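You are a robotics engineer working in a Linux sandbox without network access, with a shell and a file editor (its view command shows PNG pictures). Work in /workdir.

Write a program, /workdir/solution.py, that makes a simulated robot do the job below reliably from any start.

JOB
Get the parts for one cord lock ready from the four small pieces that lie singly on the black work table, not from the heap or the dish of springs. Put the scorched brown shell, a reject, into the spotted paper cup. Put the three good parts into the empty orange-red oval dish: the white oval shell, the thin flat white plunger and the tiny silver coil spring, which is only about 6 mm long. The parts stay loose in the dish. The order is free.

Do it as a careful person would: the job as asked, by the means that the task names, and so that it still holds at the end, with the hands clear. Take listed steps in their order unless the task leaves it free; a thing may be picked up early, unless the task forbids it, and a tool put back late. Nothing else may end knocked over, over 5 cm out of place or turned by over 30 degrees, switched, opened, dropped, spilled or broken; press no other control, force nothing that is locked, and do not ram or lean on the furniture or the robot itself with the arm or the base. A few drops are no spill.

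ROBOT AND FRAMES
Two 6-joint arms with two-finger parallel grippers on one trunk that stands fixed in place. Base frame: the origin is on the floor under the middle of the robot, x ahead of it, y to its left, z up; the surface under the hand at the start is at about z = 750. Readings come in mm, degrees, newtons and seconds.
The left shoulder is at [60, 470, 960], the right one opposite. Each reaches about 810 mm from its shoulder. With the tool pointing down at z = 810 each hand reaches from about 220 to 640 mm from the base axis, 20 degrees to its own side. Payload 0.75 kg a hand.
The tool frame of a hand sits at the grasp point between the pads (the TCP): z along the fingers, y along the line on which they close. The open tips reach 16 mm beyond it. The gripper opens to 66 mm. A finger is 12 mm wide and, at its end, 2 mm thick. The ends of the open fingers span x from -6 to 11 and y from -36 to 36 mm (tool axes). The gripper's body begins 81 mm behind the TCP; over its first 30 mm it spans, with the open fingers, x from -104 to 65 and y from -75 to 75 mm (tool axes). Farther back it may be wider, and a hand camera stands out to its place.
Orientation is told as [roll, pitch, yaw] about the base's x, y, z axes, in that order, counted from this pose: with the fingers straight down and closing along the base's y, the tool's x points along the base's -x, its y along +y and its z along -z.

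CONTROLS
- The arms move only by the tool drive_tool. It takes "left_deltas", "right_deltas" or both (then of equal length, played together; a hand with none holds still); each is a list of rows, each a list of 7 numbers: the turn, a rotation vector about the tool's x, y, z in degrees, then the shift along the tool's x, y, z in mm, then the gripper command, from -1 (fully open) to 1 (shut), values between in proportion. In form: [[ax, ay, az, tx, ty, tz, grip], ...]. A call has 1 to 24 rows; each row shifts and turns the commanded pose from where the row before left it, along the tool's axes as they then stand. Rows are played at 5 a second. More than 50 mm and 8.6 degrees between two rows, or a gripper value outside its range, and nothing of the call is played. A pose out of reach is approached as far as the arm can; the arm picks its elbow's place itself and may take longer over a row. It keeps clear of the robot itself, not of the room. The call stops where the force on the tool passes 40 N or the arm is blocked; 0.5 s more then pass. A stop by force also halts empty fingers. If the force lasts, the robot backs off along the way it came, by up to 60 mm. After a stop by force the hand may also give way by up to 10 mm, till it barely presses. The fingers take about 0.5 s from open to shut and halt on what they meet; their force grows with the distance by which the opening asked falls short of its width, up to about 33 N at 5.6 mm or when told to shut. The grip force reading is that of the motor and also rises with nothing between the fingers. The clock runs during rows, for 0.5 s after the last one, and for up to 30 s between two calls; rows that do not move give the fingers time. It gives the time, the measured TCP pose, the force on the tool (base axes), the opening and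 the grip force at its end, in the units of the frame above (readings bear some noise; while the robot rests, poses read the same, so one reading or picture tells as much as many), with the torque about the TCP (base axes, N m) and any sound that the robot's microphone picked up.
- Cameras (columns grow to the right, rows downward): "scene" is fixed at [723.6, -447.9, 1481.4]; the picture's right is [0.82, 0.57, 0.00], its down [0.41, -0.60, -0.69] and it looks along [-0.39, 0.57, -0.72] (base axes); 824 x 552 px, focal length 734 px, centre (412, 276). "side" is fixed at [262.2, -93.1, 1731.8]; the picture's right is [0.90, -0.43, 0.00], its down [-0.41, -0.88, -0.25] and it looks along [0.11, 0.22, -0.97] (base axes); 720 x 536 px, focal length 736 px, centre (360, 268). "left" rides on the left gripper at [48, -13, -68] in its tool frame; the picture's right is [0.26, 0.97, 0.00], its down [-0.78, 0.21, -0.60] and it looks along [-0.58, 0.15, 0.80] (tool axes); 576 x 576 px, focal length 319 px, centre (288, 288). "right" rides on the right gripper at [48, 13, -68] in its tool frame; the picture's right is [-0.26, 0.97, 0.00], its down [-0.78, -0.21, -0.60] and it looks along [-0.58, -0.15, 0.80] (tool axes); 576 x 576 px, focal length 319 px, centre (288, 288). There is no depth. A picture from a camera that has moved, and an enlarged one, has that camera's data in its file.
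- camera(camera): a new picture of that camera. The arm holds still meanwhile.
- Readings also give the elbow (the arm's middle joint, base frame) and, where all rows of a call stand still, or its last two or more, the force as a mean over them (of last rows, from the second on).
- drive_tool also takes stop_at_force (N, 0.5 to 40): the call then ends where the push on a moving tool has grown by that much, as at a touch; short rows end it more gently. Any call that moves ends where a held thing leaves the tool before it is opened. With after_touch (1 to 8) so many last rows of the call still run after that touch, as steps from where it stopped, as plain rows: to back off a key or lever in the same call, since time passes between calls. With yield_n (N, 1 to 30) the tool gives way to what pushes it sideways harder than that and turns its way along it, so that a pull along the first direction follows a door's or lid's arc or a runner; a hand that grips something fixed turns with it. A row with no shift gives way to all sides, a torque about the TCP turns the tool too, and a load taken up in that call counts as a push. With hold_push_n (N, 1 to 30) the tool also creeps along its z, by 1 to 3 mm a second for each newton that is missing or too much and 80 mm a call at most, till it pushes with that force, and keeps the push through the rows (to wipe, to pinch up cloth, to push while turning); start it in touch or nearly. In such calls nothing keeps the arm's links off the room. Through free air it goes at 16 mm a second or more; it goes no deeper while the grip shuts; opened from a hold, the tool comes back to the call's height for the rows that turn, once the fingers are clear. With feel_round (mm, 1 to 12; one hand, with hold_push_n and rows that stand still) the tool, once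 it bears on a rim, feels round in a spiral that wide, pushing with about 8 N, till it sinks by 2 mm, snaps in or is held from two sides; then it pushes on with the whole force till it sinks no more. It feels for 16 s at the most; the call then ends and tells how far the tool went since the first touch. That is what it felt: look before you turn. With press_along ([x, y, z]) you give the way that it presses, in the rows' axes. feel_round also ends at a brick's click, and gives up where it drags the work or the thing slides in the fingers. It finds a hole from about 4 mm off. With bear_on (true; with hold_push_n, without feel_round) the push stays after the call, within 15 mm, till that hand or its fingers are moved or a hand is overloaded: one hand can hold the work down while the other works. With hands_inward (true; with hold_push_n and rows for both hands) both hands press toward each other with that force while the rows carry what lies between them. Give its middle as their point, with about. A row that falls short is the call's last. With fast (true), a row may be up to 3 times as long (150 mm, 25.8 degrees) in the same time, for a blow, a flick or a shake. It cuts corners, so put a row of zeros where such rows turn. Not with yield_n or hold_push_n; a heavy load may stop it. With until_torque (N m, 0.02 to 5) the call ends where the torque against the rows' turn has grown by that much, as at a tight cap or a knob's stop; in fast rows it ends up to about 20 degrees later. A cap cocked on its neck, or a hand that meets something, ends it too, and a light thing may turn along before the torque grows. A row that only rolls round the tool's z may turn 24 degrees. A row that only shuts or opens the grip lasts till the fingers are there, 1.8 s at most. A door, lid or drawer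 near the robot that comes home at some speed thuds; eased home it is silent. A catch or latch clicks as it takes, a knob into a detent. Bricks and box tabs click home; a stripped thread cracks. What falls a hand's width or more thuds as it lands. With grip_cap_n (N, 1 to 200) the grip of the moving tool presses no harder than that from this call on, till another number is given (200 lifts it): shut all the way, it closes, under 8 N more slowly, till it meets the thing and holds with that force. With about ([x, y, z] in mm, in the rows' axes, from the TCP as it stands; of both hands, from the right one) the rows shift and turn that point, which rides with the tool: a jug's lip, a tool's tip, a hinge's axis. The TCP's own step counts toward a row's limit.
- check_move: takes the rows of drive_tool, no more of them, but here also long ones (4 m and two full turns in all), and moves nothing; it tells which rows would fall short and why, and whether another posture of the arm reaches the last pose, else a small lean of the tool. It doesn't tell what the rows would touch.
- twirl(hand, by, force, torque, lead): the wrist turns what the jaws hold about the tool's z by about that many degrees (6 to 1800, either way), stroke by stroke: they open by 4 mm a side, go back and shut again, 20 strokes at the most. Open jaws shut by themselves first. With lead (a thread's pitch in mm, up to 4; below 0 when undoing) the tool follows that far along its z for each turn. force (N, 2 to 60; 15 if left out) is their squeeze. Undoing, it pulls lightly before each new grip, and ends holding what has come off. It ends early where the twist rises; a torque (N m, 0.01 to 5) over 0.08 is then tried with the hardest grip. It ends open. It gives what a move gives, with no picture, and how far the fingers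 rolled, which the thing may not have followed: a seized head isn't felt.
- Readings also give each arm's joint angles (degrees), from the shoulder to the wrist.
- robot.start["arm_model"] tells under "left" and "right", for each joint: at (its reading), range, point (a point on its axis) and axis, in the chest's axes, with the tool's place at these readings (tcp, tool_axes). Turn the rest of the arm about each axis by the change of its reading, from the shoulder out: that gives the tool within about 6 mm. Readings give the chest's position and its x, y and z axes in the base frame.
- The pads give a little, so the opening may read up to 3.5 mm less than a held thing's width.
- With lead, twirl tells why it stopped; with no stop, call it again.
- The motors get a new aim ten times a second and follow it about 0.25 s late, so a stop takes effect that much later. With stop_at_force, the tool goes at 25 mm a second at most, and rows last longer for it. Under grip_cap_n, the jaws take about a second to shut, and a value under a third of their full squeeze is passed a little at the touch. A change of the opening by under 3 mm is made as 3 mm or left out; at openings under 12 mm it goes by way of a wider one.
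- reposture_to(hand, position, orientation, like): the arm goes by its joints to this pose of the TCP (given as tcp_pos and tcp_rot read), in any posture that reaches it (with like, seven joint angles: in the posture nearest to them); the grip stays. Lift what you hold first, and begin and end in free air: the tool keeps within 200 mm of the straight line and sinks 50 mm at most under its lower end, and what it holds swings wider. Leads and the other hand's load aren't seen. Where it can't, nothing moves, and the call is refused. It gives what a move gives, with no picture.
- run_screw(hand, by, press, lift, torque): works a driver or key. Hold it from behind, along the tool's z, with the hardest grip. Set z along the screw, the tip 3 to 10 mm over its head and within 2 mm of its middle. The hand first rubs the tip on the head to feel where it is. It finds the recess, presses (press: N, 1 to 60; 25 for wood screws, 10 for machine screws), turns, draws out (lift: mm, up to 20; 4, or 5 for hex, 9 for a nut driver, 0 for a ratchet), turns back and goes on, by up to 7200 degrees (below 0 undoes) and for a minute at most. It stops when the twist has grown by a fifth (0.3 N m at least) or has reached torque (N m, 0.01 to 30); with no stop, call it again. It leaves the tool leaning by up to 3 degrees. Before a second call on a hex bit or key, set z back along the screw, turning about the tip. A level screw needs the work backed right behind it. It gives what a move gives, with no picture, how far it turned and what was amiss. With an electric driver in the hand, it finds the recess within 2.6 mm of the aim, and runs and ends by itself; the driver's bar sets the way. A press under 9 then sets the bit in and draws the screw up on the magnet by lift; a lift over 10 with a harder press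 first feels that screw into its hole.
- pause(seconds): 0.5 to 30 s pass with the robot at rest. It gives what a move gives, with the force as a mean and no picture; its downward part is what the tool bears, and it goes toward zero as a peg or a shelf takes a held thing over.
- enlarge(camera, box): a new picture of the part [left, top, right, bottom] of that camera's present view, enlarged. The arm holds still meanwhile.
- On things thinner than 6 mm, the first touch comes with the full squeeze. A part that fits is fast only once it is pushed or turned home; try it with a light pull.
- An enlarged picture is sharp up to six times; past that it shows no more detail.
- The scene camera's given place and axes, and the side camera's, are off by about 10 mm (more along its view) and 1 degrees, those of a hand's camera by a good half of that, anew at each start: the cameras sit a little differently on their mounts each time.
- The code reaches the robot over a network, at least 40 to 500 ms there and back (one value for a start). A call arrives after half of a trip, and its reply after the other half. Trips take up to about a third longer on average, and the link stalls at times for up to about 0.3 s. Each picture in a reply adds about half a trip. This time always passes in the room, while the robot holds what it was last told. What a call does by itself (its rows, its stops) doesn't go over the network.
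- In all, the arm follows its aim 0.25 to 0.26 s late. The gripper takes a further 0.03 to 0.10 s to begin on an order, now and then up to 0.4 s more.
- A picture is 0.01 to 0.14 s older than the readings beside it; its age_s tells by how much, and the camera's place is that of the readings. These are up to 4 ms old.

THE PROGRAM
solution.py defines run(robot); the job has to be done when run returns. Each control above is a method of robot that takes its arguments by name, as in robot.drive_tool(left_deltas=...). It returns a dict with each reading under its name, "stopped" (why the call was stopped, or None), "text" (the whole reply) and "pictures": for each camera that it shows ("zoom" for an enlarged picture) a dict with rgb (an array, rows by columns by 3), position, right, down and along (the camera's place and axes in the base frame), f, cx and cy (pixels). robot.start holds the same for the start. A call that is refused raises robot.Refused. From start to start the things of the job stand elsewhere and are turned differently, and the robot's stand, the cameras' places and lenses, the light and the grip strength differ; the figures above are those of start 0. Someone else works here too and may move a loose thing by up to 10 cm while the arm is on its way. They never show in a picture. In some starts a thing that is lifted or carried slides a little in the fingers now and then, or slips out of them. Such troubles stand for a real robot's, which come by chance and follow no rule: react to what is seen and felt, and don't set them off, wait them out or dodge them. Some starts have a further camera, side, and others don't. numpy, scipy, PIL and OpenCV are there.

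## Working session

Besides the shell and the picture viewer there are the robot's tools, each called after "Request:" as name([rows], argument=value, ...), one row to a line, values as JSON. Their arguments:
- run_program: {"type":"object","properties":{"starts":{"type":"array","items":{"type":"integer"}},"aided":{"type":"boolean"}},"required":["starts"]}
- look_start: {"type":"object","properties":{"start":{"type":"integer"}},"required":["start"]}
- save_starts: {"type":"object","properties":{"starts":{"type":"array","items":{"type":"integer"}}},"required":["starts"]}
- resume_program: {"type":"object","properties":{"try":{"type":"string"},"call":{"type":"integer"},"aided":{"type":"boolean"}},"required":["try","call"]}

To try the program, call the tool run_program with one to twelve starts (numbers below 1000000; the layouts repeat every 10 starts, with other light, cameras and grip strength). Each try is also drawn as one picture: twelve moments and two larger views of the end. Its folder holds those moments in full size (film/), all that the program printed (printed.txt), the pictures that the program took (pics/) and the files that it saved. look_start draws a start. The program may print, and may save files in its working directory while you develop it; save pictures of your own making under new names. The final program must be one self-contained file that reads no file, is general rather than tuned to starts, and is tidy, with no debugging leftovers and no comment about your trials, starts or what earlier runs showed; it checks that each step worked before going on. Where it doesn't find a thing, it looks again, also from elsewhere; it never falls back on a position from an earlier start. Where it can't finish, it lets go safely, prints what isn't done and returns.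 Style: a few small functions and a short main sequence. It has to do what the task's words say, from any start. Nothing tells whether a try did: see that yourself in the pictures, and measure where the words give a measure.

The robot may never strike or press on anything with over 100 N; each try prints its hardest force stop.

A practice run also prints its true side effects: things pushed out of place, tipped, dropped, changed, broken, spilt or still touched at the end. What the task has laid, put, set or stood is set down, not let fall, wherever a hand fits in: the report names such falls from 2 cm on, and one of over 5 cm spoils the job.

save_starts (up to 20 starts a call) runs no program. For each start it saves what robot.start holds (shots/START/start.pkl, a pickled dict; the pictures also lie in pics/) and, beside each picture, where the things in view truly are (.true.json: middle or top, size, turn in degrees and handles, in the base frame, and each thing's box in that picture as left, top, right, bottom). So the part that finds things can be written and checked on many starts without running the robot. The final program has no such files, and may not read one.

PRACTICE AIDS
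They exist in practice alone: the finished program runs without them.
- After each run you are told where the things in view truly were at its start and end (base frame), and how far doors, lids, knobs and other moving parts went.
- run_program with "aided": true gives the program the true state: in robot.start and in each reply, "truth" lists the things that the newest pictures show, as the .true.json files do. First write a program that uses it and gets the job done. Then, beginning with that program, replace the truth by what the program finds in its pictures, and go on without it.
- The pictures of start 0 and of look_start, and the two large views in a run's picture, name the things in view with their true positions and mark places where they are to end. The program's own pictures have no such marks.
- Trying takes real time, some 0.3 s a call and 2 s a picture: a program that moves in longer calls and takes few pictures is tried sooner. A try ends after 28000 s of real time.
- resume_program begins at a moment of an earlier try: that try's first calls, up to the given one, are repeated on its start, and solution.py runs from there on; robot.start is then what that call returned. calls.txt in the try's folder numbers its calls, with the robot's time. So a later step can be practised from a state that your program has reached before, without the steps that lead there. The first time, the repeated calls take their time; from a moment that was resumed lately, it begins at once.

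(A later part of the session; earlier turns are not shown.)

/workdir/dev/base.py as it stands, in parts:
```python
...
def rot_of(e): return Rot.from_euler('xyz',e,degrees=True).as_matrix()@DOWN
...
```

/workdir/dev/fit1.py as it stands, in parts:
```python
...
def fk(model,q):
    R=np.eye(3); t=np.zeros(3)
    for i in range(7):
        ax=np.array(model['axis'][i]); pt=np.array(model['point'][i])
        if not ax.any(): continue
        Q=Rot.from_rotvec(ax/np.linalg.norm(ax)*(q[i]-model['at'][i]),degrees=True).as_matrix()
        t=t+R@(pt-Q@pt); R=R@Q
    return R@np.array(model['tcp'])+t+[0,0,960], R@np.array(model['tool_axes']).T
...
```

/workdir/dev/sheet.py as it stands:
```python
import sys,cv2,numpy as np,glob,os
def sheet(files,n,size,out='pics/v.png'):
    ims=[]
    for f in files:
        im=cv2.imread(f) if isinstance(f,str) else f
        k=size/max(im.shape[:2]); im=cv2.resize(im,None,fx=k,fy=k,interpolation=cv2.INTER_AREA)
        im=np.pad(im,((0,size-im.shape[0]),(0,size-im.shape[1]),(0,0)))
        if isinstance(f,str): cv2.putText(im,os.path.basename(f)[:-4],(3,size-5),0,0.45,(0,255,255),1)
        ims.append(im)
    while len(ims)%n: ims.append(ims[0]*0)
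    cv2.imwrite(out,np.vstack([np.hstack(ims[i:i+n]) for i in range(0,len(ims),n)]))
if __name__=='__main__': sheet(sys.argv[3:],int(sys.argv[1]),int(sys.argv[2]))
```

Request:
run_program(starts=[0,2,9], aided=true)

```text
start 0: the program ran to its end; ended at 188 s after 163 calls; force stops 0; side effects: none; picture: runs/006_start0/film.png
truly, at the start (base frame, mm): scorched reject shell middle [550.0, 30.0, 754.0], turned 90.0 degrees; spotted paper cup middle [600.0, 116.0, 788.0], turned -15.0 degrees; cord lock shell middle [370.0, 120.0, 754.0], turned 180.0 degrees; orange dish middle [426.0, -56.0, 763.0], turned -89.0 degrees; cord lock plunger middle [290.0, -110.0, 752.0], turned 0.0 degrees; bench scale tare button middle [534.0, -185.0, 769.0], slid to -0.0 (shut 0.0, open 2.0); bench scale middle [620.0, -130.0, 759.0], turned -90.0 degrees; parts scoop middle [598.0, -262.0, 771.0], turned 180.0 degrees
truly, at the end (base frame, mm): scorched reject shell middle [550.0, 30.0, 754.0], turned 90.0 degrees; spotted paper cup middle [600.0, 116.0, 788.0], turned -15.0 degrees; cord lock shell middle [403.0, -23.0, 758.0], turned 168.0 degrees; orange dish middle [407.0, -55.0, 763.0], turned -88.0 degrees; cord lock plunger middle [408.0, -88.0, 756.0], turned 0.0 degrees; small spring middle [403.0, -48.0, 755.0], turned 90.0 degrees; spring stock bag middle [572.0, -445.0, 761.0]; shell stock bag middle [569.0, -552.0, 766.0]; bench scale tare button middle [534.0, -185.0, 769.0], slid to -0.0 (shut 0.0, open 2.0); parts scoop middle [598.0, -262.0, 771.0], turned 180.0 degrees; plastic tub middle [605.0, -650.0, 793.0], turned 90.0 degrees
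truly, parts that move: bench scale tare button slides from 0 (shut) to 2 (open) mm: -0 at the start, -0 to -0 on the way, -0 at the end; work lamp switch slides from 0 (shut) to 2 (open) mm: -0 at the start, -0 to -0 on the way, -0 at the end
it is out of reach
it is out of reach
it is out of reach

start 2: the program ran to its end; ended at 95 s after 70 calls; force stops 0; side effects: none; picture: runs/006_start2/film.png
truly, at the start (base frame, mm): scorched reject shell middle [500.0, 130.0, 754.0], turned 90.0 degrees; spotted paper cup middle [429.0, 149.0, 788.0], turned -114.0 degrees; cord lock shell middle [320.0, 220.0, 754.0], turned 180.0 degrees; orange dish middle [327.0, -42.0, 763.0], turned 91.0 degrees; cord lock plunger middle [240.0, -10.0, 752.0], turned 0.0 degrees; bench scale tare button middle [484.0, -85.0, 769.0], slid to -0.0 (shut 0.0, open 2.0); bench scale middle [570.0, -30.0, 759.0], turned -90.0 degrees; parts scoop middle [548.0, -162.0, 771.0], turned 180.0 degrees; work lamp middle [730.0, 111.0, 978.0], turned 0.0 degrees; spring stock bag middle [522.0, -345.0, 761.0]
truly, at the end (base frame, mm): scorched reject shell middle [500.0, 130.0, 754.0], turned 90.0 degrees; spotted paper cup middle [429.0, 149.0, 788.0], turned -114.0 degrees; cord lock shell middle [320.0, 220.0, 754.0], turned 180.0 degrees; orange dish middle [327.0, -42.0, 763.0], turned 91.0 degrees; cord lock plunger middle [240.0, -10.0, 752.0], turned 0.0 degrees; bench scale tare button middle [484.0, -85.0, 769.0], slid to -0.0 (shut 0.0, open 2.0); parts scoop middle [548.0, -162.0, 771.0], turned 180.0 degrees; bench scale middle [570.0, -30.0, 759.0], turned -90.0 degrees; spring stock bag middle [522.0, -345.0, 761.0]; purple cord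 bag middle [726.0, -217.0, 785.0]; long lilac cord middle [724.0, -217.0, 778.0]; long lilac cord middle [726.0, -214.0, 782.0]; long lilac cord middle [724.0, -217.0, 773.0]; long lilac cord middle [726.0, -215.0, 776.0]; long lilac cord middle [727.0, -218.0, 781.0]; long lilac cord middle [724.0, -217.0, 766.0]
truly, parts that move: bench scale tare button slides from 0 (shut) to 2 (open) mm: -0 at the start, -0 to -0 on the way, -0 at the end
_Rob(robot))
         ~~~~^^^^^^^^^^^^^
  File "solution.py", line 702, in run
    calibrate(arms, bench)
    ~~~~~~~~~^^^^^^^^^^^^^
  File "solution.py", line 744, in g
    try: r = f(*a, **k)
             ~^^^^^^^^^
  File "solution.py", line 584, in calibrate
    tips.append(sight_fingertips(arm, bench))
                ~~~~~~~~~~~~~~~~^^^^^^^^^^^^
  File "solution.py", line 744, in g
    try: r = f(*a, **k)
             ~^^^^^^^^^
  File "solution.py", line 573, in sight_fingertips
    raise Trouble("the fingertips cannot be made out")
<run_path>.Trouble: the fingertips cannot be made out

start 9: the program ran to its end; ended at 204 s after 154 calls; force stops 0; side effects: none; picture: runs/006_start9/film.png
truly, at the start (base frame, mm): scorched reject shell middle [550.0, 30.0, 754.0], turned 90.0 degrees; spotted paper cup middle [617.0, 42.0, 788.0], turned -177.0 degrees; cord lock shell middle [370.0, 120.0, 754.0], turned 180.0 degrees; orange dish middle [430.0, -70.0, 763.0], turned 90.0 degrees; cord lock plunger middle [290.0, -110.0, 752.0], turned 0.0 degrees; bench scale tare button middle [534.0, -185.0, 769.0], slid to -0.0 (shut 0.0, open 2.0); bench scale middle [620.0, -130.0, 759.0], turned -90.0 degrees; parts scoop middle [598.0, -262.0, 771.0], turned 180.0 degrees
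truly, at the end (base frame, mm): scorched reject shell middle [550.0, 30.0, 754.0], turned 90.0 degrees; spotted paper cup middle [617.0, 42.0, 788.0], turned -177.0 degrees; cord lock shell middle [292.0, 8.0, 755.0], turned -50.0 degrees; orange dish middle [423.0, -79.0, 763.0], turned 90.0 degrees; cord lock plunger middle [429.0, -97.0, 756.0], turned 0.0 degrees; spring stock bag middle [572.0, -445.0, 761.0]; shell stock bag middle [569.0, -552.0, 766.0]; bench scale tare button middle [534.0, -185.0, 769.0], slid to -0.0 (shut 0.0, open 2.0); parts scoop middle [598.0, -262.0, 771.0], turned 180.0 degrees; plastic tub middle [605.0, -650.0, 793.0], turned 90.0 degrees; clear cup middle [705.0, -465.0, 785.0], turned 90.0 degrees
truly, parts that move: bench scale tare button slides from 0 (shut) to 2 (open) mm: -0 at the start, -0 to -0 on the way, -0 at the end; work lamp switch slides from 0 (shut) to 2 (open) mm: -0 at the start, -0 to -0 on the way, -0 at the end
the dish is nowhere to be seen
the shell is not where it was
the shell is not where it was
the spring is not where it was
it is out of reach
it is out of reach
it is out of reach
it is out of reach
it is out of reach
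```

```bash
cd /workdir; ls runs
```

```text
002_start0
003_start6
004_start0
004_start5
004_start6
006_start0
006_start2
006_start9
```

```bash
cd /workdir; cut -c1-170 runs/006_start0/log.txt | sed -n '1,400p' | grep -v 'shot' | awk '/calibrate/{f=1} f||!/step/' | head -120
```

```text
13 18s fit_errors -> None cpu0.4
13 18s   errors right[ 6.9 -0.2  1.3  0.   0.2  0.2 -0.   0.1  0.   0.9 -0.1  3.1] left[-0.  0. -0.  0. -0. -0. -0. -0.  0.  0.  0.  0.] marks [1, 0, 1, 2, 1, 1]
14 21s     open r 30.0 -> 29.9 0.2 h129.4
17 23s sight_fingertips right ->  cpu0.1
17 23s fit_errors -> None cpu0.4
17 23s   errors right[ 4.4  0.2  3.   0.2  0.6  0.8 -0.   0.1 -0.   1.  -0.   2.9] left[-0. -0.  0.  0.  0. -0.  0. -0.  0.  0. -0.  0.] marks [1, 0, 1, 2, 1, 1]
30 44s fit_errors -> None cpu1.0
30 44s   errors right[ 4.5  0.1  3.1  0.2  0.6  0.7 -0.8  0.1 -0.2  1.  -0.1  2.8] left[ 0.9 -0.3 -3.4  0.2 -0.1 -0.   0.5  0.  -0.1 -1.6 -1.4 -2.9] marks [1, 0, 1, 2, 1,
31 48s     open l 30.0 -> 29.9 0.0 h134.0
34 51s sight_fingertips left ->  cpu0.1
34 51s fit_errors -> None cpu1.1
34 51s   errors right[ 4.5  0.1  3.1  0.2  0.6  0.7 -0.7  0.1 -0.2  1.  -0.   2.8] left[ 0.8  0.1 -3.8  0.2  0.  -0.3  0.6  0.1 -0.1 -1.6 -1.4 -3.2] marks [1, 0, 1, 2, 1,
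34 51s calibrate -> None cpu14.4
34 51s    dish[428. -52.] 88 s0.69 err[2. 4.]
34 51s    reject[555.   27.6] w17.0@0/24.0 s1.0 err[ 5.  -2.4]
34 51s    plunger[ 293.9 -109.1] w15.8@90/20.7 s1.0 err[3.9 0.9]
34 51s    spring[293.6   1. ] w3.4@87/11.6 s15.0 err
34 51s    shell[375.6 120.1] w17.5@90/24.3 s1.0 err[5.6 0.1]
34 51s    cup[604.4 114.8]  s0.47 err[ 4.4 -1.2]
34 51s plan_grasp right shell -> plan right c14.9 tip[375.6 120.1 750. ] aim[26.1 11.7 12. ] o33.0 cpu0.1
34 51s plan_grasp right shell -> plan right c14.9 tip[375.6 120.1 750. ] aim[26.1 11.7 12. ] o33.0 cpu0.1
34 51s plan_release right shell 20 -> plan right c0.5 tip[429.3 -16.  753. ] aim[0. 0. 0.] o29.0 cpu0.1
34 51s plan_grasp left shell -> plan left c1.1 tip[375.6 120.1 750. ] aim[0. 0. 0.] o33.0 cpu0.2
34 51s plan_grasp left shell -> plan left c1.1 tip[375.6 120.1 750. ] aim[0. 0. 0.] o33.0 cpu0.2
34 51s plan_release left shell 20 -> plan left c0.9 tip[429.3 -16.  753. ] aim[  6.9  -4.  -30. ] o29.0 cpu0.1
35 61s     open l 33.0 -> 33.1 0.1 h108.1
36 62s     step l to [372.9 -37.9 865. ] [  3.2  -2.  -30.3] err [ 0.4 -0.4 -0.9] [ 0.1 -0.   0. ] h113.7 f [-19.8  30.1  -2.8] w33.1
37 63s     step l to [375.6 120.1 865. ] [0. 0. 0.] err [  0.6   2.4 -14.7] [-1.4  1.6 -1.3] h99.7 f [ 15.3 -17.2  -2.6] w33.1
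38 63s close_look left shell -> shell[374.9 120.6] w17.0@90/23.8 s1.0 err[4.9 0.6] cpu0.1
38 63s plan_grasp left shell -> plan left c0.5 tip[374.9 120.6 750. ] aim[0. 0. 0.] o32.5 cpu0.2
39 65s     open l 32.5 -> 33.1 0.0 h99.6
40 66s     step l to [374.9 120.6 840. ] [0. 0. 0.] err [0.9 1.6 1.8] [ 0.1 -0.2  0. ] h91.7 f [ 15.9 -15.9  -3.5] w33.1
41 67s     step l to [374.9 120.6 778. ] [0. 0. 0.] err [ 6.6 -6.2 17.9] [ 1.5 -1.7  0.2] h45.2 f [ 3.3 -2.6  4.9] w33.1
42 68s     step l to [374.9 120.6 778. ] [0. 0. 0.] err [ 0.8 -1.2 -1. ] [ 0.  -0.3 -0.1] h26.9 f [ 1.3 -0.2  3.9] w33.1
43 68s close_look left shell -> shell[374.7 120.8] w17.0@90/23.6 s1.0 err[4.7 0.8] cpu0.1
44 69s     step l to [374.7 120.8 768. ] [0. 0. 0.] err [-1.  -0.6  1.8] [-0.1 -0.2  0. ] h19.8 f [ 3.1 -2.4  6.2] w33.1
45 70s     step l to [374.7 120.8 763.3] [0. 0. 0.] err [-1.4  1.7 -0.9] [-0.1  0.4  0.1] h12.2 f [ 1.  -1.1  5.5] w33.1
46 71s     step l to [374.7 120.8 758.3] [0. 0. 0.] err [-0.4  0.4 -0.5] [ 0.1  0.2 -0.3] h7.7 f [-0.5 -1.   5.8] w33.1
47 72s     step l to [374.7 120.8 754.8] [0. 0. 0.] err [-1.1  0.8 -0.8] [-0.   0.3  0. ] h3.9 f [-3.2  4.3  5.7] w33.1
48 72s     step l to [374.7 120.8 751. ] [0. 0. 0.] err [-2.2 -0.  -1.2] [-0.4  0.  -0.1] h-0.3 f [-6.1  5.6  6.6] w33.1
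49 73s     step l to [374.7 120.8 746.8] [0. 0. 0.] err [-1.6 -0.7  2.8] [-0.3 -0.1  0.2] h-0.5 f [-16.7  17.1  10.7] w33.6
50 74s     step l to [374.7 120.8 746.6] [0. 0. 0.] err [-0.8 -1.2  2.9] [-0.2 -0.1  0.2] h-0.6 f [-10.8   7.4  17.5] w33.9
51 75s     step l to [373.9 119.6 755.5] [-0.2 -0.1  0.2] err [ 0. -0. -6.] [ 0.  -0.1  0. ] h-0.6 f [-3.4 -0.2 10.6] w33.9
52 76s     open l 0.0 -> 15.4 33.2 h-0.2
54 78s     step l to [376.1 121.2 792. ] [ 0.1  0.  -0.3] err [ -5.    6.3 -22.8] [-1.3  1.7  0.1] h18.8 f [-1.5  2.2 -9. ] w15.4
55 78s     step l to [376.1 121.2 792. ] [ 0.1  0.  -0.3] err [0.8 0.3 1.9] [0.2 0.2 0.2] h43.8 f [ 2.9 -2.7 -8.5] w15.4
55 78s holds left shell -> True cpu0.0
55 78s pick_up shell -> left cpu1.3
55 78s plan_release left shell 15.4 -> plan left c1.2 tip[429.3 -16.  753. ] aim[ 8.  -0.8 -6. ] o24.4 cpu0.1
56 80s     step l to [423.4 -15.4 795. ] [ 8.  -0.8 -6. ] err [ 4.  -3.1 23.9] [ 1.7 -1.4  0.6] h67.8 f [-18.5  27.7  -0.5] w15.4
57 81s     step l to [423.4 -15.4 795. ] [ 8.  -0.8 -6. ] err [ 1.3 -2.   0.3] [0.2 0.2 0.3] h44.5 f [-20.9  31.5   0.8] w15.4
58 81s spot left dish -> dish[425. -58.] 88 s0.36 err[-1. -2.] cpu0.2
58 81s plan_release left shell 15.4 -> plan left c1.2 tip[426.3 -22.  753. ] aim[  7.8  -1.7 -12. ] o24.4 cpu0.1
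58 81s holds left shell -> True cpu0.0
59 83s     step l to [426.3 -22.  786.3] [  7.8  -1.7 -12. ] err [-0.5 -2.1  0.9] [ 0.  -0.1 -0. ] h36.5 f [ 6.1 -7.7  3.4] w15.4
60 84s     step l to [426.3 -22.  778.2] [  7.8  -1.7 -12. ] err [-1.6 -0.4  0.3] [-0.1  0.  -0.3] h27.8 f [-17.2  22.8   2.7] w15.4
61 85s     step l to [426.3 -22.  770.3] [  7.8  -1.7 -12. ] err [-1.3  0.2  0.3] [-0.2  0.3 -0.2] h19.8 f [-7.   7.8  3.4] w15.4
62 86s     step l to [426.3 -22.  765. ] [  7.8  -1.7 -12. ] err [1.2 0.2 2.2] [-0.  -0.1  0. ] h16.4 f [-1.4  0.6  3.6] w15.4
63 86s     step l to [426.3 -22.  762.7] [  7.8  -1.7 -12. ] err [ 1.9 -0.4  1.6] [ 0.1 -0.2  0.1] h13.5 f [ 0.1 -1.5  4.3] w15.4
64 87s     step l to [426.3 -22.  760.8] [  7.8  -1.7 -12. ] err [-0.1  1.5 -3.6] [-0.1 -0.   0.2] h6.4 f [  9.  -12.2   2.9] w15.4
65 88s     step l to [426.3 -22.  754.2] [  7.8  -1.7 -12. ] err [ 0.1 -0.   0.6] [0.1 0.1 0.2] h4.0 f [-20.9  31.    3.1] w15.4
66 89s     step l to [426.3 -22.  751.8] [  7.8  -1.7 -12. ] err [ 0.6 -1.   2.9] [ 0.2  0.  -0. ] h3.9 f [-12.5  17.7   7.3] w15.4
67 90s     step l to [426.3 -22.  751.7] [  7.8  -1.7 -12. ] err [ 1.  -1.4  2.4] [ 0.5 -0.2 -0. ] h3.3 f [ 17.  -24.8  11. ] w15.4
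68 91s     step l to [426.3 -22.  751.2] [  7.8  -1.7 -12. ] err [ 1.  -1.6  3. ] [ 0.4 -0.5 -0.1] h3.3 f [  8.8 -11.6  12.3] w15.4
69 91s     step l to [426.3 -22.  751.1] [  7.8  -1.7 -12. ] err [ 0.4 -1.2  3.2] [ 0.1 -0.6  0. ] h3.4 f [-15.   20.6   9.1] w15.4
70 92s     step l to [426.6 -23.2 760.3] [  7.9  -2.2 -12. ] err [-1.5  2.1 -6.3] [-0.5  0.6  0. ] h3.3 f [-5.   7.2  6. ] w15.4
71 93s     open l 24.4 -> 24.6 0.1 h3.2
72 95s     step l to [418.4 -20.4 810. ] [  7.8  -1.7 -12. ] err [ -3.2   8.8 -30.4] [-1.6  2.2 -0.2] h28.6 f [ 21.2 -28.5  -6.3] w24.4
73 96s     step l to [418.4 -20.4 810. ] [  7.8  -1.7 -12. ] err [-4.  -0.2 -5.3] [-0.3  0.9 -0.1] h53.7 f [-1.4  4.  -9.4] w24.4
74 96s close_look left shell -> shell[422.6 -11.3] w17.1@75/22.8 s1.0 err[7.6 1.7] cpu0.1
74 96s put_down left shell -> None cpu0.5
74 96s plan_grasp right plunger -> plan right c0.6 tip[ 293.9 -109.1  750. ] aim[0. 0. 0.] o31.3 cpu0.2
74 96s plan_grasp right plunger -> plan right c0.6 tip[ 293.9 -109.1  750. ] aim[0. 0. 0.] o31.3 cpu0.2
74 96s plan_release right plunger 20 -> plan right c0.5 tip[423.7 -94.  753. ] aim[0. 0. 0.] o29.0 cpu0.1
74 96s plan_grasp left plunger -> plan left c8.5 tip[ 293.9 -109.1  750. ] aim[  0. -12. -90.] o31.3 cpu0.2
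74 96s plan_grasp left plunger -> plan left c8.5 tip[ 293.9 -109.1  750. ] aim[  0. -12. -90.] o31.3 cpu0.2
74 96s plan_release left plunger 20 -> plan left c6.5 tip[423.7 -94.  753. ] aim[ 19.4 -14.1 -36. ] o29.0 cpu0.0
75 98s     step l to [414.4 -20.5 865. ] [  7.5  -0.8 -12.1] err [ 0.5 -0.3  2.1] [ 0.3 -0.2  0.4] h116.2 f [-2.9  3.  -8. ] w24.4
76 102s     step l to [300. 420. 970.] [0. 0. 0.] err [6.2 6.4 2. ] [ 0.3 -1.3 -0.6] h221.6 f [14.2 -3.6  0.7] w24.4
77 103s     open r 31.3 -> 29.9 0.0 h214.0
78 106s     step r to [ 293.9 -109.1  865. ] [0. 0. 0.] err [ 5.8 -2.9  2. ] [-0.4 -0.8  0.1] h116.7 f [ -7.2 -12.   -1.4] w29.9
79 106s close_look right plunger -> plunger[ 293.8 -109.4] w15.7@90/20.5 s1.0 err[3.8 0.6] cpu0.0
79 106s plan_grasp right plunger -> plan right c0.6 tip[ 293.8 -109.4  750. ] aim[0. 0. 0.] o31.2 cpu0.2
80 108s     open r 31.2 -> 29.9 0.0 h116.1
81 109s     step r to [ 293.8 -109.4  840. ] [0. 0. 0.] err [2.3 2.4 4.7] [0.4 0.2 0. ] h94.6 f [1.7 1.2 5.8] w29.9
82 110s     step r to [ 293.8 -109.4  778. ] [0. 0. 0.] err [-1.7 -0.   0.3] [ 0.3  0.  -0.1] h28.2 f [3.1 3.5 5.5] w29.9
83 110s close_look right plunger -> plunger[ 294.  -110.1] w15.4@90/20.2 s1.0 err[ 4.  -0.1] cpu0.0
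84 111s     step r to [ 294.  -110.1  769.3] [0. 0. 0.] err [-1.6 -0.4 -1. ] [-0.2 -0.1 -0.1] h18.2 f [-0.4  1.7  4.9] w29.9
85 112s     step r to [ 294.  -110.1  762.2] [0. 0. 0.] err [-0.5 -1.5 -2. ] [-0.3 -0.2 -0.1] h10.1 f [-0.2 -0.2  5.2] w29.9
86 113s     step r to [ 294.  -110.1  756.8] [0. 0. 0.] err [ 0.6 -1.6 -1.2] [ 0.  -0.3  0.1] h5.6 f [-2.1 -4.7  4.3] w29.9
87 114s     step r to [ 294.  -110.1  752.6] [0. 0. 0.] err [-0.1 -0.3  1. ] [ 0.  -0.1  0.1] h3.6 f [-1.1 -4.1  5.2] w29.9
88 114s     step r to [ 294.  -110.1  750.7] [0. 0. 0.] err [ 0.2 -0.1 -0.8] [ 0.  -0.1  0.1] h-0.2 f [-2.  -4.5  5.1] w29.9
89 115s     step r to [ 294.  -110.1  746.8] [0. 0. 0.] err [1.4 2.  2.7] [ 0.4  0.5 -0.3] h-0.7 f [ 3.4  2.7 11.9] w30.2
90 116s     step r to [ 294.  -110.1  746.5] [0. 0. 0.] err [1.3 1.8 3. ] [ 0.3  0.5 -0.3] h-0.6 f [-1.8 -6.4  8.9] w30.2
91 117s     step r to [ 295.3 -108.3  755.5] [ 0.3  0.5 -0.3] err [-1.3 -1.6 -6.1] [-0.3 -0.5  0. ] h-0.6 f [-3.  -8.6  3.6] w30.2
92 118s     open r 0.0 -> 14.2 32.9 h-0.7
94 119s     step r to [ 293.2 -109.5  792. ] [-0.2  0.1 -0.5] err [ -5.6  -6.8 -17.9] [-1.2 -1.8  0.4] h23.7 f [-0.8 -2.3 -8.3] w14.2
95 120s     step r to [ 293.2 -109.5  792. ] [-0.2  0.1 -0.5] err [-1.9 -0.8  1.9] [-0.1  0.   0.4] h43.9 f [-1.1 -1.4 -9.4] w14.2
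95 120s holds right plunger -> True cpu0.0
95 120s pick_up plunger -> right cpu1.4
95 120s plan_release right plunger 14.2 -> plan right c0.5 tip[423.7 -94.  753. ] aim[0. 0. 0.] o23.2 cpu0.1
96 122s     step r to [423.7 -94.  795. ] [0. 0. 0.] err [ 3.2  3.3 16.7] [ 0.7  1.9 -0.1] h61.4 f [-13.7 -13.3   0.4] w14.2
97 122s spot right dish -> dish[422. -43.] 92 s0.48 err[2. 1.] cpu0.2
98 124s     step r to [427.  -90.6 920. ] [ 0.7  1.9 -0.1] err [  0.9   1.3 -23.1] [-1.5 -1.5  0.2] h146.8 f [-0.5 -0.8 -7.6] w14.2
99 125s     step r to [427.  -90.6 920. ] [ 0.7  1.9 -0.1] err [1.8 2.1 3.9] [0.3 0.3 0.3] h173.4 f [14.4 14.1 -0.8] w14.2
100 125s spot right dish -> dish[425. -46.] 88 s0.80 err[ 5. -2.] cpu0.2
100 125s search dish -> None cpu0.2
100 125s plan_release right plunger 14.2 -> plan right c0.5 tip[423.7 -82.  753. ] aim[0. 0. 0.] o23.2 cpu0.1
101 127s     step r to [423.7 -82.  795. ] [0. 0. 0.] err [ 3.8 -0.9 23.4] [ 1.3  1.4 -0.3] h68.1 f [3.4 2.6 4.5] w14.2
102 128s     step r to [423.7 -82.  795. ] [0. 0. 0.] err [-1.3 -2.8 -4.4] [-0.2 -0.5 -0.4] h40.5 f [-13.2 -15.4   1.2] w14.2
103 128s spot right dish -> dish[422. -43.] 92 s0.36 err[2. 1.] cpu0.2
103 128s plan_release right plunger 14.2 -> plan right c0.5 tip[423.3 -79.  753. ] aim[0. 0. 0.] o23.2 cpu0.1
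103 128s holds right plunger -> True cpu0.0
104 129s     step r to [423.3 -79.  781.6] [0. 0. 0.] err [-0.2 -0.9 -0. ] [-0.1 -0.4 -0.1] h31.5 f [-12.6 -14.4   3.2] w14.2
105 130s     step r to [423.3 -79.  772.5] [0. 0. 0.] err [1.  4.3 3.4] [0.3 0.7 0.3] h25.8 f [2.2 1.6 4.7] w14.2
106 131s     step r to [423.3 -79.  768.4] [0. 0. 0.] err [-1.4  0.9 -0.3] [ 0.2  0.2 -0. ] h18.0 f [3.8 3.9 5. ] w14.2
107 132s     step r to [423.3 -79.  763. ] [0. 0. 0.] err [-3.  -1.8 -3.5] [-0.4 -0.4  0.1] h9.5 f [-12.3 -14.2   3.2] w14.2
108 133s     step r to [423.3 -79.  756.6] [0. 0. 0.] err [-0.3 -0.3 -0.8] [-0.2 -0.3 -0. ] h5.7 f [-11.5 -12.    4.4] w14.2
109 134s     step r to [423.3 -79.  752.7] [0. 0. 0.] err [1.1 0.6 1.8] [ 0.1  0.  -0. ] h4.5 f [-8.8 -9.2  5.3] w14.2
110 135s     step r to [423.3 -79.  751.5] [0. 0. 0.] err [2.  2.  1.6] [ 0.4  0.3 -0. ] h3.0 f [1.8 1.9 4.8] w14.2
```

View /workdir/runs/006_start0/film.png

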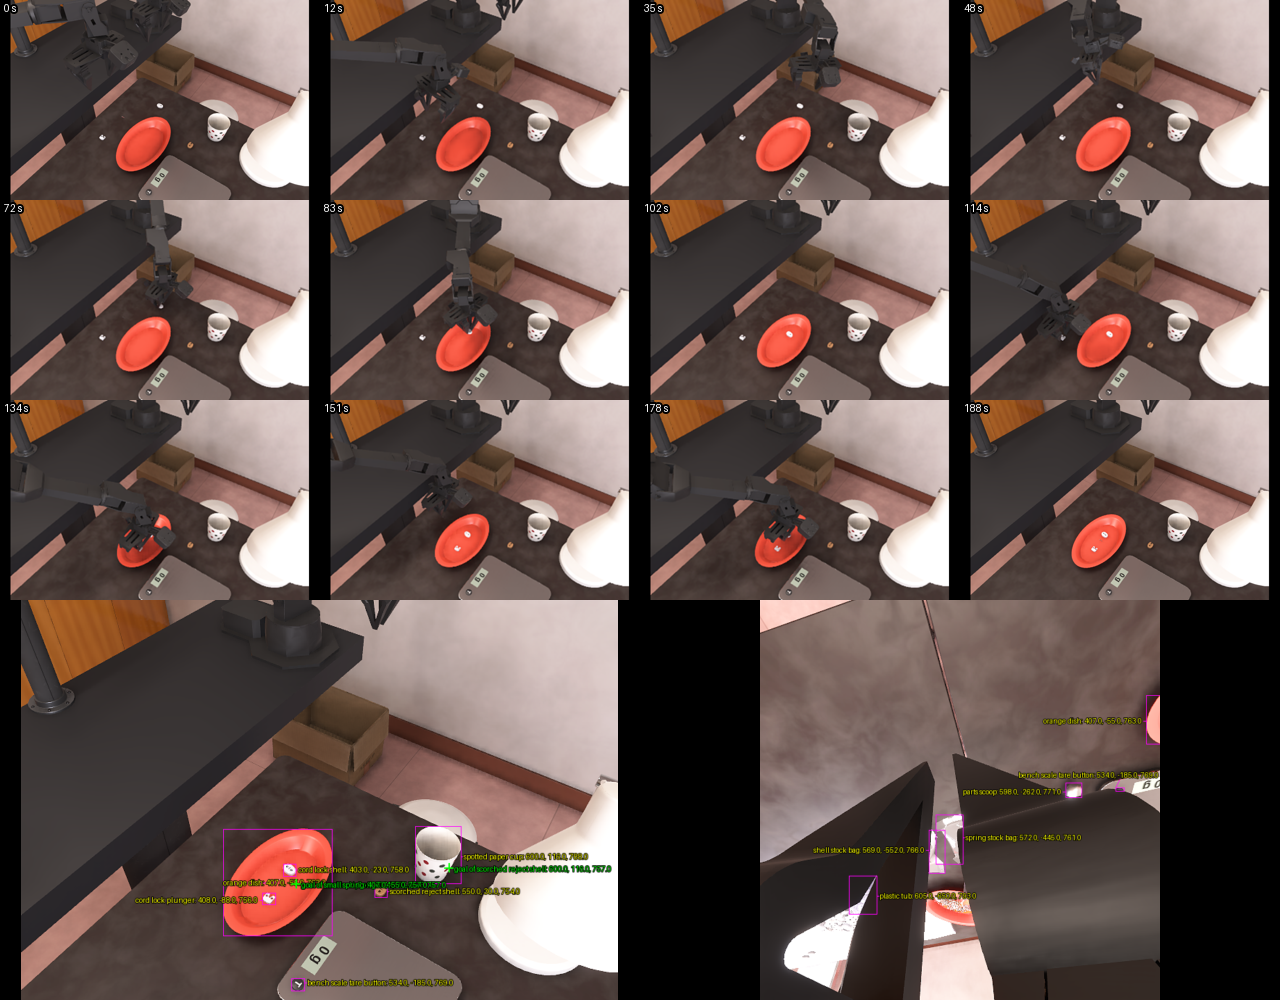

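```bash
cd /workdir && cat > dev/lag.py <<'E'
import pickle,sys
sys.path.insert(0,'dev')
from base import *
from fit1 import fk
from scipy.optimize import least_squares
np.set_printoptions(precision=2,suppress=True,linewidth=200)
J=[0,1,3,4,5,6]
rows={}
for s in (0,5,6):
    L,M,T=pickle.load(open(f'runs/004_start{s}/log.pkl','rb')); M=M['left']
    prev=None; R_=[]
    for tag,h,cp,cR,g,r in L:
        if h!='left' or tag.startswith('pic'): continue
        q=np.array(r['left_joint angles']); p,R=np.array(r['left_tcp_pos']),rot_of(r['left_tcp_rot'])
        p0,R0=fk(M,q)
        def res(e):
            p1,R1=fk(M,q+np.insert(e,2,0)); return np.r_[(p1-p0)-(cp-p),3*Rot.from_matrix((R1@R0.T).T@(cR@R.T)).as_rotvec(degrees=True)]
        e=least_squares(res,np.zeros(6)).x
        if prev is not None: R_.append((tag,q[J],q[J]-prev,e,p[2]))
        prev=q[J]
    rows[s]=R_
    print(s)
    for i in range(6):
        d=np.array([(x[2][i],x[3][i]) for x in R_ if x[4]>769])
        print(' j',i,'plus',np.percentile(d[d[:,0]>.3,1],[10,50,90]),'minus',np.percentile(d[d[:,0]<-.3,1],[10,50,90]))
for x in rows[0][:45]: print(x[0],'q',x[1].round(0),'dq',x[2].round(1),'lag',x[3],round(x[4]))
E
python3 dev/lag.py
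```

```text
0
 j 0 plus [-0.06  0.1   0.16] minus [-0.38 -0.25  0.01]
 j 1 plus [-0.42 -0.02  0.87] minus [-2.41 -1.9  -1.35]
 j 2 plus [-1.28  0.08  1.69] minus [-2.02 -0.05  1.82]
 j 3 plus [-0.16  0.27  0.34] minus [-0.51 -0.17  0.19]
 j 4 plus [-0.98 -0.01  1.83] minus [-1.37 -0.11  0.91]
 j 5 plus [-0.15  0.11  0.4 ] minus [-0.56 -0.33 -0.19]
5
 j 0 plus [-0.03  0.09  0.4 ] minus [-0.27 -0.16  0.01]
 j 1 plus [-0.13  0.34  0.72] minus [-2.34 -1.79 -1.32]
 j 2 plus [-0.04  0.54  1.16] minus [-0.88 -0.3   0.03]
 j 3 plus [0.21 0.36 0.57] minus [0.04 0.14 0.4 ]
 j 4 plus [-0.16  0.19  0.44] minus [-0.89 -0.51  0.09]
 j 5 plus [-0.2  -0.07  0.2 ] minus [-0.5  -0.18  0.03]
6
 j 0 plus [-0.14  0.11  0.17] minus [-0.29 -0.21 -0.07]
 j 1 plus [-0.1   0.47  1.47] minus [-2.13 -1.63 -0.67]
 j 2 plus [-2.06  0.42  1.35] minus [-2.79 -0.43  0.27]
 j 3 plus [0.09 0.29 0.49] minus [0.07 0.28 0.37]
 j 4 plus [-0.19  0.27  1.39] minus [-0.9  -0.33  0.59]
 j 5 plus [-0.43  0.09  0.26] minus [-0.92 -0.25 -0.14]
 q [59. 56. 42. -0. 70. 59.] dq [  0.1  -1.4  24.   -0.1 -21.3   0.1] lag [-0.23 -1.51  1.48  0.38 -1.37 -0.29] 841
 q [59. 56. 42. -0. 69. 59.] dq [ 0.   0.   0.6  0.2 -0.4  0. ] lag [-0.2  -1.44  0.86  0.1  -0.97 -0.23] 839
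 q [59. 56. 42. -0. 69. 59.] dq [ 0.   0.  -0.1  0.   0.2  0. ] lag [-0.21 -1.5   1.1   0.15 -1.24 -0.25] 839
 q [59. 60. 14. -0. 92. 59.] dq [  0.    3.6 -27.8   0.   22.6   0. ] lag [-0.17 -1.36  2.28  0.17 -1.04 -0.09] 948
 q [59. 20. 81. -0. 80. 59.] dq [ -0.3 -40.1  66.6  -0.1 -11.5  -0.2] lag [-0.15 -1.93  0.54  0.26  0.38 -0.19] 968
 q [65. 41. 42. -0. 97. 65.] dq [  5.9  21.4 -38.8   0.   16.2   5.8] lag [-0.06  0.38 -0.22  0.27 -0.04  0.08] 982
 q [ 50.   3. 103.  -0.  75.  50.] dq [-15.1 -38.5  61.3   0.1 -21.6 -15.1] lag [-0.2  -1.43  0.75  0.21 -0.33 -0.25] 975
 q [ 69.  11.  95. -25.  67.  77.] dq [ 19.1   8.1  -8.8 -25.1  -7.7  27.6] lag [ 0.16  0.76 -0.42 -0.14 -0.44  0.16] 983
 q [48. 32. 58. -0. 90. 48.] dq [-20.4  21.4 -36.9  25.   22.5 -29. ] lag [-0.31 -0.02  0.74  0.3  -0.45 -0.21] 984
 q [48. 32. 58.  0. 90.  8.] dq [ -0.3   0.    0.2   0.3  -0.1 -39.9] lag [ 0.01 -0.05  0.57 -0.07 -0.32 -0.19] 983
 q [ 52.  18.  84.   5.  71. -28.] dq [  4.3 -14.4  26.    4.5 -18.7 -36.8] lag [ 0.1  -1.66  0.62  0.31 -0.5  -0.33] 970
 q [59. 36. 51. -0. 93. 99.] dq [  6.4  18.3 -32.7  -4.8  21.6 127. ] lag [ 0.15  0.13  0.33  0.31 -0.4   0.46] 983
 q [40. 42. 41. 14. 99. 41.] dq [-18.6   6.5 -10.   14.    6.1 -57.8] lag [-0.38 -0.02  0.12  0.19  0.02 -0.71] 980
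 q [ 64.  20.  91. -12.  60.  49.] dq [ 23.5 -22.1  49.4 -25.3 -38.5   8. ] lag [ 0.16 -1.32 -0.01 -0.35 -0.33  0.2 ] 919
 q [68. 59. 20. -0. 89. 68.] dq [  4.6  38.2 -70.6  11.2  29.   19.4] lag [-0.02  1.15 -1.74  0.4   0.67  0.08] 929
 q [65. 48. 50.  1. 72. 64.] dq [ -3.8 -10.4  30.2   0.9 -17.5  -3.7] lag [-0.19 -1.99 -0.04  0.27 -0.06 -0.34] 875
 q [68. 57. 38.  0. 74. 68.] dq [  3.7   8.5 -12.6  -0.6   1.8   3.7] lag [ 0.1  -0.07  0.28  0.06 -0.15  0.13] 857
 q [68. 61. 39. -0. 67. 68.] dq [ 0.   4.5  1.5 -0.2 -6.2  0. ] lag [ 0.1  -0.97  3.42  0.14 -2.05  0.14] 804
down q [68. 62. 41. -0. 65. 68.] dq [ 0.   1.   1.6  0.  -2.7  0. ] lag [ 0.09 -0.39  2.5   0.25 -1.67  0.09] 785
down q [68. 63. 41. -0. 64. 68.] dq [ 0.   0.4  0.1  0.  -0.6  0. ] lag [ 0.1  -0.38  2.28  0.21 -1.36  0.12] 780
down q [68. 63. 41. -0. 64. 68.] dq [ 0.   0.4  0.2  0.  -0.5  0. ] lag [ 0.11 -0.37  2.27  0.25 -1.46  0.1 ] 776
down q [68. 64. 41. -0. 64. 68.] dq [ 0.   0.5  0.   0.  -0.1  0. ] lag [ 0.1  -0.5   2.11  0.21 -1.61  0.07] 770
down q [68. 64. 41. -0. 63. 68.] dq [ 0.   0.   0.1  0.  -0.9  0. ] lag [ 0.1  -0.15  2.1   0.23 -1.19  0.12] 770
down q [68. 64. 41. -0. 62. 68.] dq [ 0.   0.   0.1  0.  -0.2  0. ] lag [ 0.07  0.26  2.04  0.29 -1.41  0.09] 770
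 q [68. 62. 14. -0. 92. 68.] dq [  0.   -1.7 -26.8  -0.1  29.3   0. ] lag [ 0.04 -2.54  4.91  0.37 -2.21  0.06] 925
 q [64. 39. 60. -0. 82. 64.] dq [ -3.9 -22.9  45.8   0.1  -9.2  -3.9] lag [-0.32 -2.62  1.42  0.2  -0.38 -0.24] 909
 q [60. 34. 74. -0. 73. 60.] dq [-4.6 -4.5 13.9  0.1 -9.3 -4.3] lag [-0.32 -1.86 -0.08  0.19  0.43 -0.57] 879
 q [64. 39. 70. -0. 71. 64.] dq [ 4.2  4.9 -3.9  0.  -2.6  4.2] lag [ 0.07  0.65 -1.49  0.24  0.83 -0.1 ] 855
 q [64. 45. 71. -0. 64. 64.] dq [ 0.2  5.9  0.5 -0.1 -7.   0.1] lag [-0.11 -0.17  0.87  0.26 -0.25 -0.32] 798
down q [64. 47. 71. -0. 61. 64.] dq [ 0.   2.2  0.2  0.  -2.4  0.1] lag [-0.08 -0.39  1.    0.26 -0.16 -0.3 ] 777
down q [64. 48. 71. -0. 61. 64.] dq [ 0.   0.4  0.1  0.  -0.4  0. ] lag [-0.07 -0.35  1.06  0.21 -0.18 -0.28] 774
down q [64. 48. 71. -0. 60. 64.] dq [ 0.   0.4  0.   0.  -0.4  0. ] lag [-0.1  -0.32  0.99  0.26 -0.23 -0.33] 770
down q [64. 48. 71. -0. 60. 64.] dq [ 0.   0.3  0.   0.  -0.5  0. ] lag [-0.08 -0.24  1.01  0.22 -0.24 -0.29] 766
down q [64. 48. 71. -0. 60. 64.] dq [ 0.  -0.1  0.2  0.  -0.2  0. ] lag [-0.09  0.23  0.89  0.27 -0.45 -0.33] 766
down q [64. 48. 71. -0. 60. 64.] dq [ 0.   0.   0.1  0.  -0.2  0. ] lag [-0.11  0.72  0.79  0.33 -0.71 -0.37] 766
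down q [64. 48. 71. -0. 60. 64.] dq [0. 0. 0. 0. 0. 0.] lag [-0.1   1.2   0.72  0.28 -1.03 -0.34] 766
 q [64. 38. 64. -0. 80. 64.] dq [  0.  -10.3  -7.4  -0.1  20.8  -0.1] lag [-0.04 -1.93 -2.12  0.28  1.85 -0.18] 898
 q [48. 27. 82. -0. 72. 48.] dq [-15.8 -11.4  18.4   0.2  -7.8 -15.8] lag [ 0.02 -2.   -1.09  0.14  1.74 -0.11] 904
 q [43. 26. 88.  0. 67. 43.] dq [-5.3 -0.2  5.4  0.1 -5.4 -5.4] lag [-0.42 -2.08 -0.11  0.04  0.92 -0.53] 879
 q [48. 29. 88.  0. 63. 48.] dq [ 5.4  2.8  0.3  0.  -4.5  5.4] lag [-0.1   0.38 -0.8   0.09  0.62 -0.14] 855
 q [48. 35. 90.  0. 54. 48.] dq [ 0.   5.9  1.8  0.  -8.5  0. ] lag [-0.07  0.3   0.08  0.06  0.47 -0.1 ] 799
down q [48. 37. 90.  0. 52. 48.] dq [ 0.   2.1  0.5  0.  -2.5 -0.1] lag [-0.07  0.56 -0.18  0.06  0.46 -0.  ] 780
down q [48. 38. 90.  0. 51. 48.] dq [ 0.   0.5  0.1  0.  -0.5  0. ] lag [-0.06  0.54 -0.32  0.05  0.49  0.01] 775
down q [48. 38. 90.  0. 51. 48.] dq [ 0.   0.6  0.   0.  -0.4  0. ] lag [-0.07  0.42 -0.25  0.04  0.4   0.01] 770
down q [48. 39. 90.  0. 50. 48.] dq [ 0.   0.5  0.   0.  -0.4  0. ] lag [-0.02  0.38 -0.22  0.03  0.26  0.06] 766
```

```bash
cd /workdir; grep -v 'step\|shot' runs/006_start2/log.txt | cut -c1-200 | head -24; echo; grep -v 'step\|shot\|plan_' runs/006_start9/log.txt | cut -c1-200 | head -70; python3 dev/sheet.py 5 360 $(ls runs/006_start2/pics/*.png | grep -v 000_ | head -20)
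```

```text
13 21s fit_errors -> None cpu1.2
13 21s   errors right[-38.9   7.3 -14.1  12.5  -0.   30.7  15.2  -8.    8.1 -19.2  -2.   -4.7] left[ 0. -0. -0.  0.  0.  0.  0. -0.  0. -0.  0.  0.] marks [1, 1, 0, 2, 1, 0]
14 24s     open r 30.0 -> 30.1 0.0 h173.6
20 30s spot right dish -> None cpu0.2
23 34s spot right dish -> None cpu0.2
26 38s spot right dish -> None cpu0.2
31 44s spot right dish -> None cpu0.2
34 48s spot right dish -> dish[266. -85.] 112 s0.36 err[-61. -43.] cpu0.2
34 48s search dish -> None cpu1.3
39 53s spot right dish -> None cpu0.2
41 58s spot right dish -> None cpu0.2
44 61s spot right dish -> None cpu0.2
49 67s spot right dish -> None cpu0.2
52 72s spot right dish -> dish[266. -91.] 112 s0.33 err[-61. -49.] cpu0.2
52 72s search dish -> None cpu1.3
57 77s spot right dish -> None cpu0.2
59 81s spot right dish -> None cpu0.2
62 85s spot right dish -> None cpu0.3
67 90s spot right dish -> None cpu0.2
70 95s spot right dish -> dish[263. -88.] 116 s0.40 err[-64. -46.] cpu0.2
70 95s search dish -> None cpu1.3
70 95s sight_fingertips right TROUBLE the fingertips cannot be made out
70 95s calibrate TROUBLE the fingertips cannot be made out
70 95s Traceback (most recent call last):

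13 20s fit_errors -> None cpu0.5
13 20s   errors right[ 2.4 -2.4  1.5  0.2  0.1 -0.   0.   0.3  0.2 -0.4  0.9 -2.7] left[-0. -0. -0.  0. -0. -0. -0. -0.  0.  0. -0. -0.] marks [1, 0, 1, 1, 1, 1]
14 23s     open r 30.0 -> 30.1 0.0 h129.3
17 25s sight_fingertips right ->  cpu0.1
17 25s fit_errors -> None cpu0.4
17 25s   errors right[ 1.8 -4.4  2.1 -0.3  0.1  0.3  0.   0.3  0.1 -0.2  0.9 -3.2] left[-0. -0.  0. -0. -0. -0. -0. -0. -0. -0. -0. -0.] marks [1, 0, 1, 1, 1, 1]
30 48s fit_errors -> None cpu0.9
30 48s   errors right[ 1.8 -4.4  2.1 -0.3  0.1  0.3 -0.2  0.3  0.1 -0.2  0.8 -3.3] left[-1.5 -5.9 -1.3 -0.1  0.   0.   0.6  0.1  0.1 -1.2 -0.5  1.4] marks [1, 0, 1, 1, 1, 1, 0, 0, 3, 1, 1, 1]
31 51s     open l 30.0 -> 30.1 0.0 h130.8
34 56s sight_fingertips left ->  cpu0.1
34 56s fit_errors -> None cpu1.0
34 56s   errors right[ 1.8 -4.4  2.1 -0.4  0.1  0.4 -0.3  0.2  0.3 -0.2  0.6 -3.3] left[-2.7 -7.2 -3.  -0.5  0.2  0.5  0.4  0.2 -0.  -1.  -0.4  1.5] marks [1, 0, 1, 1, 1, 1, 0, 0, 3, 1, 1, 1]
34 56s calibrate -> None cpu14.6
34 56s    dish[425. -58.] 84 s0.13 err[-5. 12.]
34 56s    spring[289.6   0.7] w3.9@90/11.4 s19.7 err[1.6 0.7]
34 56s    shell[370.5 119.9] w18.3@90/24.4 s1.0 err[ 0.5 -0.1]
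34 56s    reject[549.3  28.4] w16.9@0/24.5 s1.0 err[-0.7 -1.6]
34 56s    plunger[ 289.8 -109.2] w15.3@90/20.3 s1.0 err[-0.2  0.8]
34 56s    cup[613.2  40.8]  s0.43 err[-3.8 -1.2]
35 67s     open l 33.8 -> 33.9 0.0 h108.2
38 70s close_look left shell -> shell[370.2 119.5] w16.9@90/23.8 s1.0 err[ 0.2 -0.5] cpu0.1
39 71s     open l 32.4 -> 33.9 0.0 h106.4
43 75s close_look left shell -> shell[370.3 119.4] w17.1@90/23.6 s1.0 err[ 0.3 -0.6] cpu0.1
54 86s     open l 0.0 -> 15.4 33.1 h-1.2
57 88s holds left shell -> True cpu0.0
57 88s pick_up shell -> left cpu1.4
60 92s spot left dish -> None cpu0.2
67 98s spot left dish -> None cpu0.2
69 102s spot left dish -> None cpu0.2
71 104s spot left dish -> None cpu0.2
73 107s spot left dish -> None cpu0.2
75 110s spot left dish -> None cpu0.2
77 114s spot left dish -> None cpu0.2
79 117s spot left dish -> None cpu0.2
79 117s search dish TROUBLE the dish is nowhere to be seen
79 117s put_down left shell TROUBLE the dish is nowhere to be seen
80 121s     open l 32.6 -> 32.6 0.1 h131.9
82 123s close_look left shell -> None cpu0.0
82 123s pick_up shell TROUBLE the shell is not where it was
84 126s spot right shell -> None cpu0.3
86 130s spot right shell -> None cpu0.3
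88 132s spot right shell -> None cpu0.3
91 135s close_look right shell -> shell[413.5  19.8] w12.9@177/24.2 s1.0 err[121.5  11.8] cpu0.1
91 135s spot right shell -> shell[413.5  19.8] w12.9@177/24.2 s1.0 err[121.5  11.8] cpu0.4
91 135s search shell -> None cpu1.5
92 138s     open r 33.1 -> 33.0 0.1 h155.5
94 140s close_look right shell -> None cpu0.0
94 140s pick_up shell TROUBLE the shell is not where it was
95 142s     open r 30.8 -> 30.1 0.1 h113.2
97 144s close_look right plunger -> plunger[ 288.2 -110.6] w15.5@90/20.2 s1.0 err[-1.8 -0.6] cpu0.1
98 146s     open r 31.0 -> 30.1 0.1 h103.2
102 149s close_look right plunger -> plunger[ 287.  -111.4] w15.2@90/19.9 s1.0 err[-3.  -1.4] cpu0.1
112 160s     open r 0.0 -> 14.4 33.2 h-3.1
115 162s holds right plunger -> True cpu0.0
115 162s pick_up plunger -> right cpu1.3
117 164s spot right dish -> dish[425. -58.] 100 s0.37 err[-5. 12.] cpu0.3
117 164s holds right plunger -> True cpu0.0
132 180s     open r 23.4 -> 23.4 0.1 h0.2
135 182s close_look right plunger -> plunger[428.4 -99.5] w15.8@90/20.5 s1.0 err[-0.6 -2.5] cpu0.0
135 182s put_down right plunger -> None cpu0.6
136 185s     open r 19.4 -> 19.2 0.1 h63.5
139 188s close_look right spring -> None cpu0.1
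139 188s pick_up spring TROUBLE the spring is not where it was
142 190s close_look right spring -> None cpu0.1
142 190s spot right spring -> None cpu0.4
145 193s close_look right spring -> None cpu0.1
146 193s close_look right spring -> None cpu0.0
146 193s spot right spring -> None cpu0.4
149 196s close_look right spring -> None cpu0.1
150 196s close_look right spring -> None cpu0.0
```

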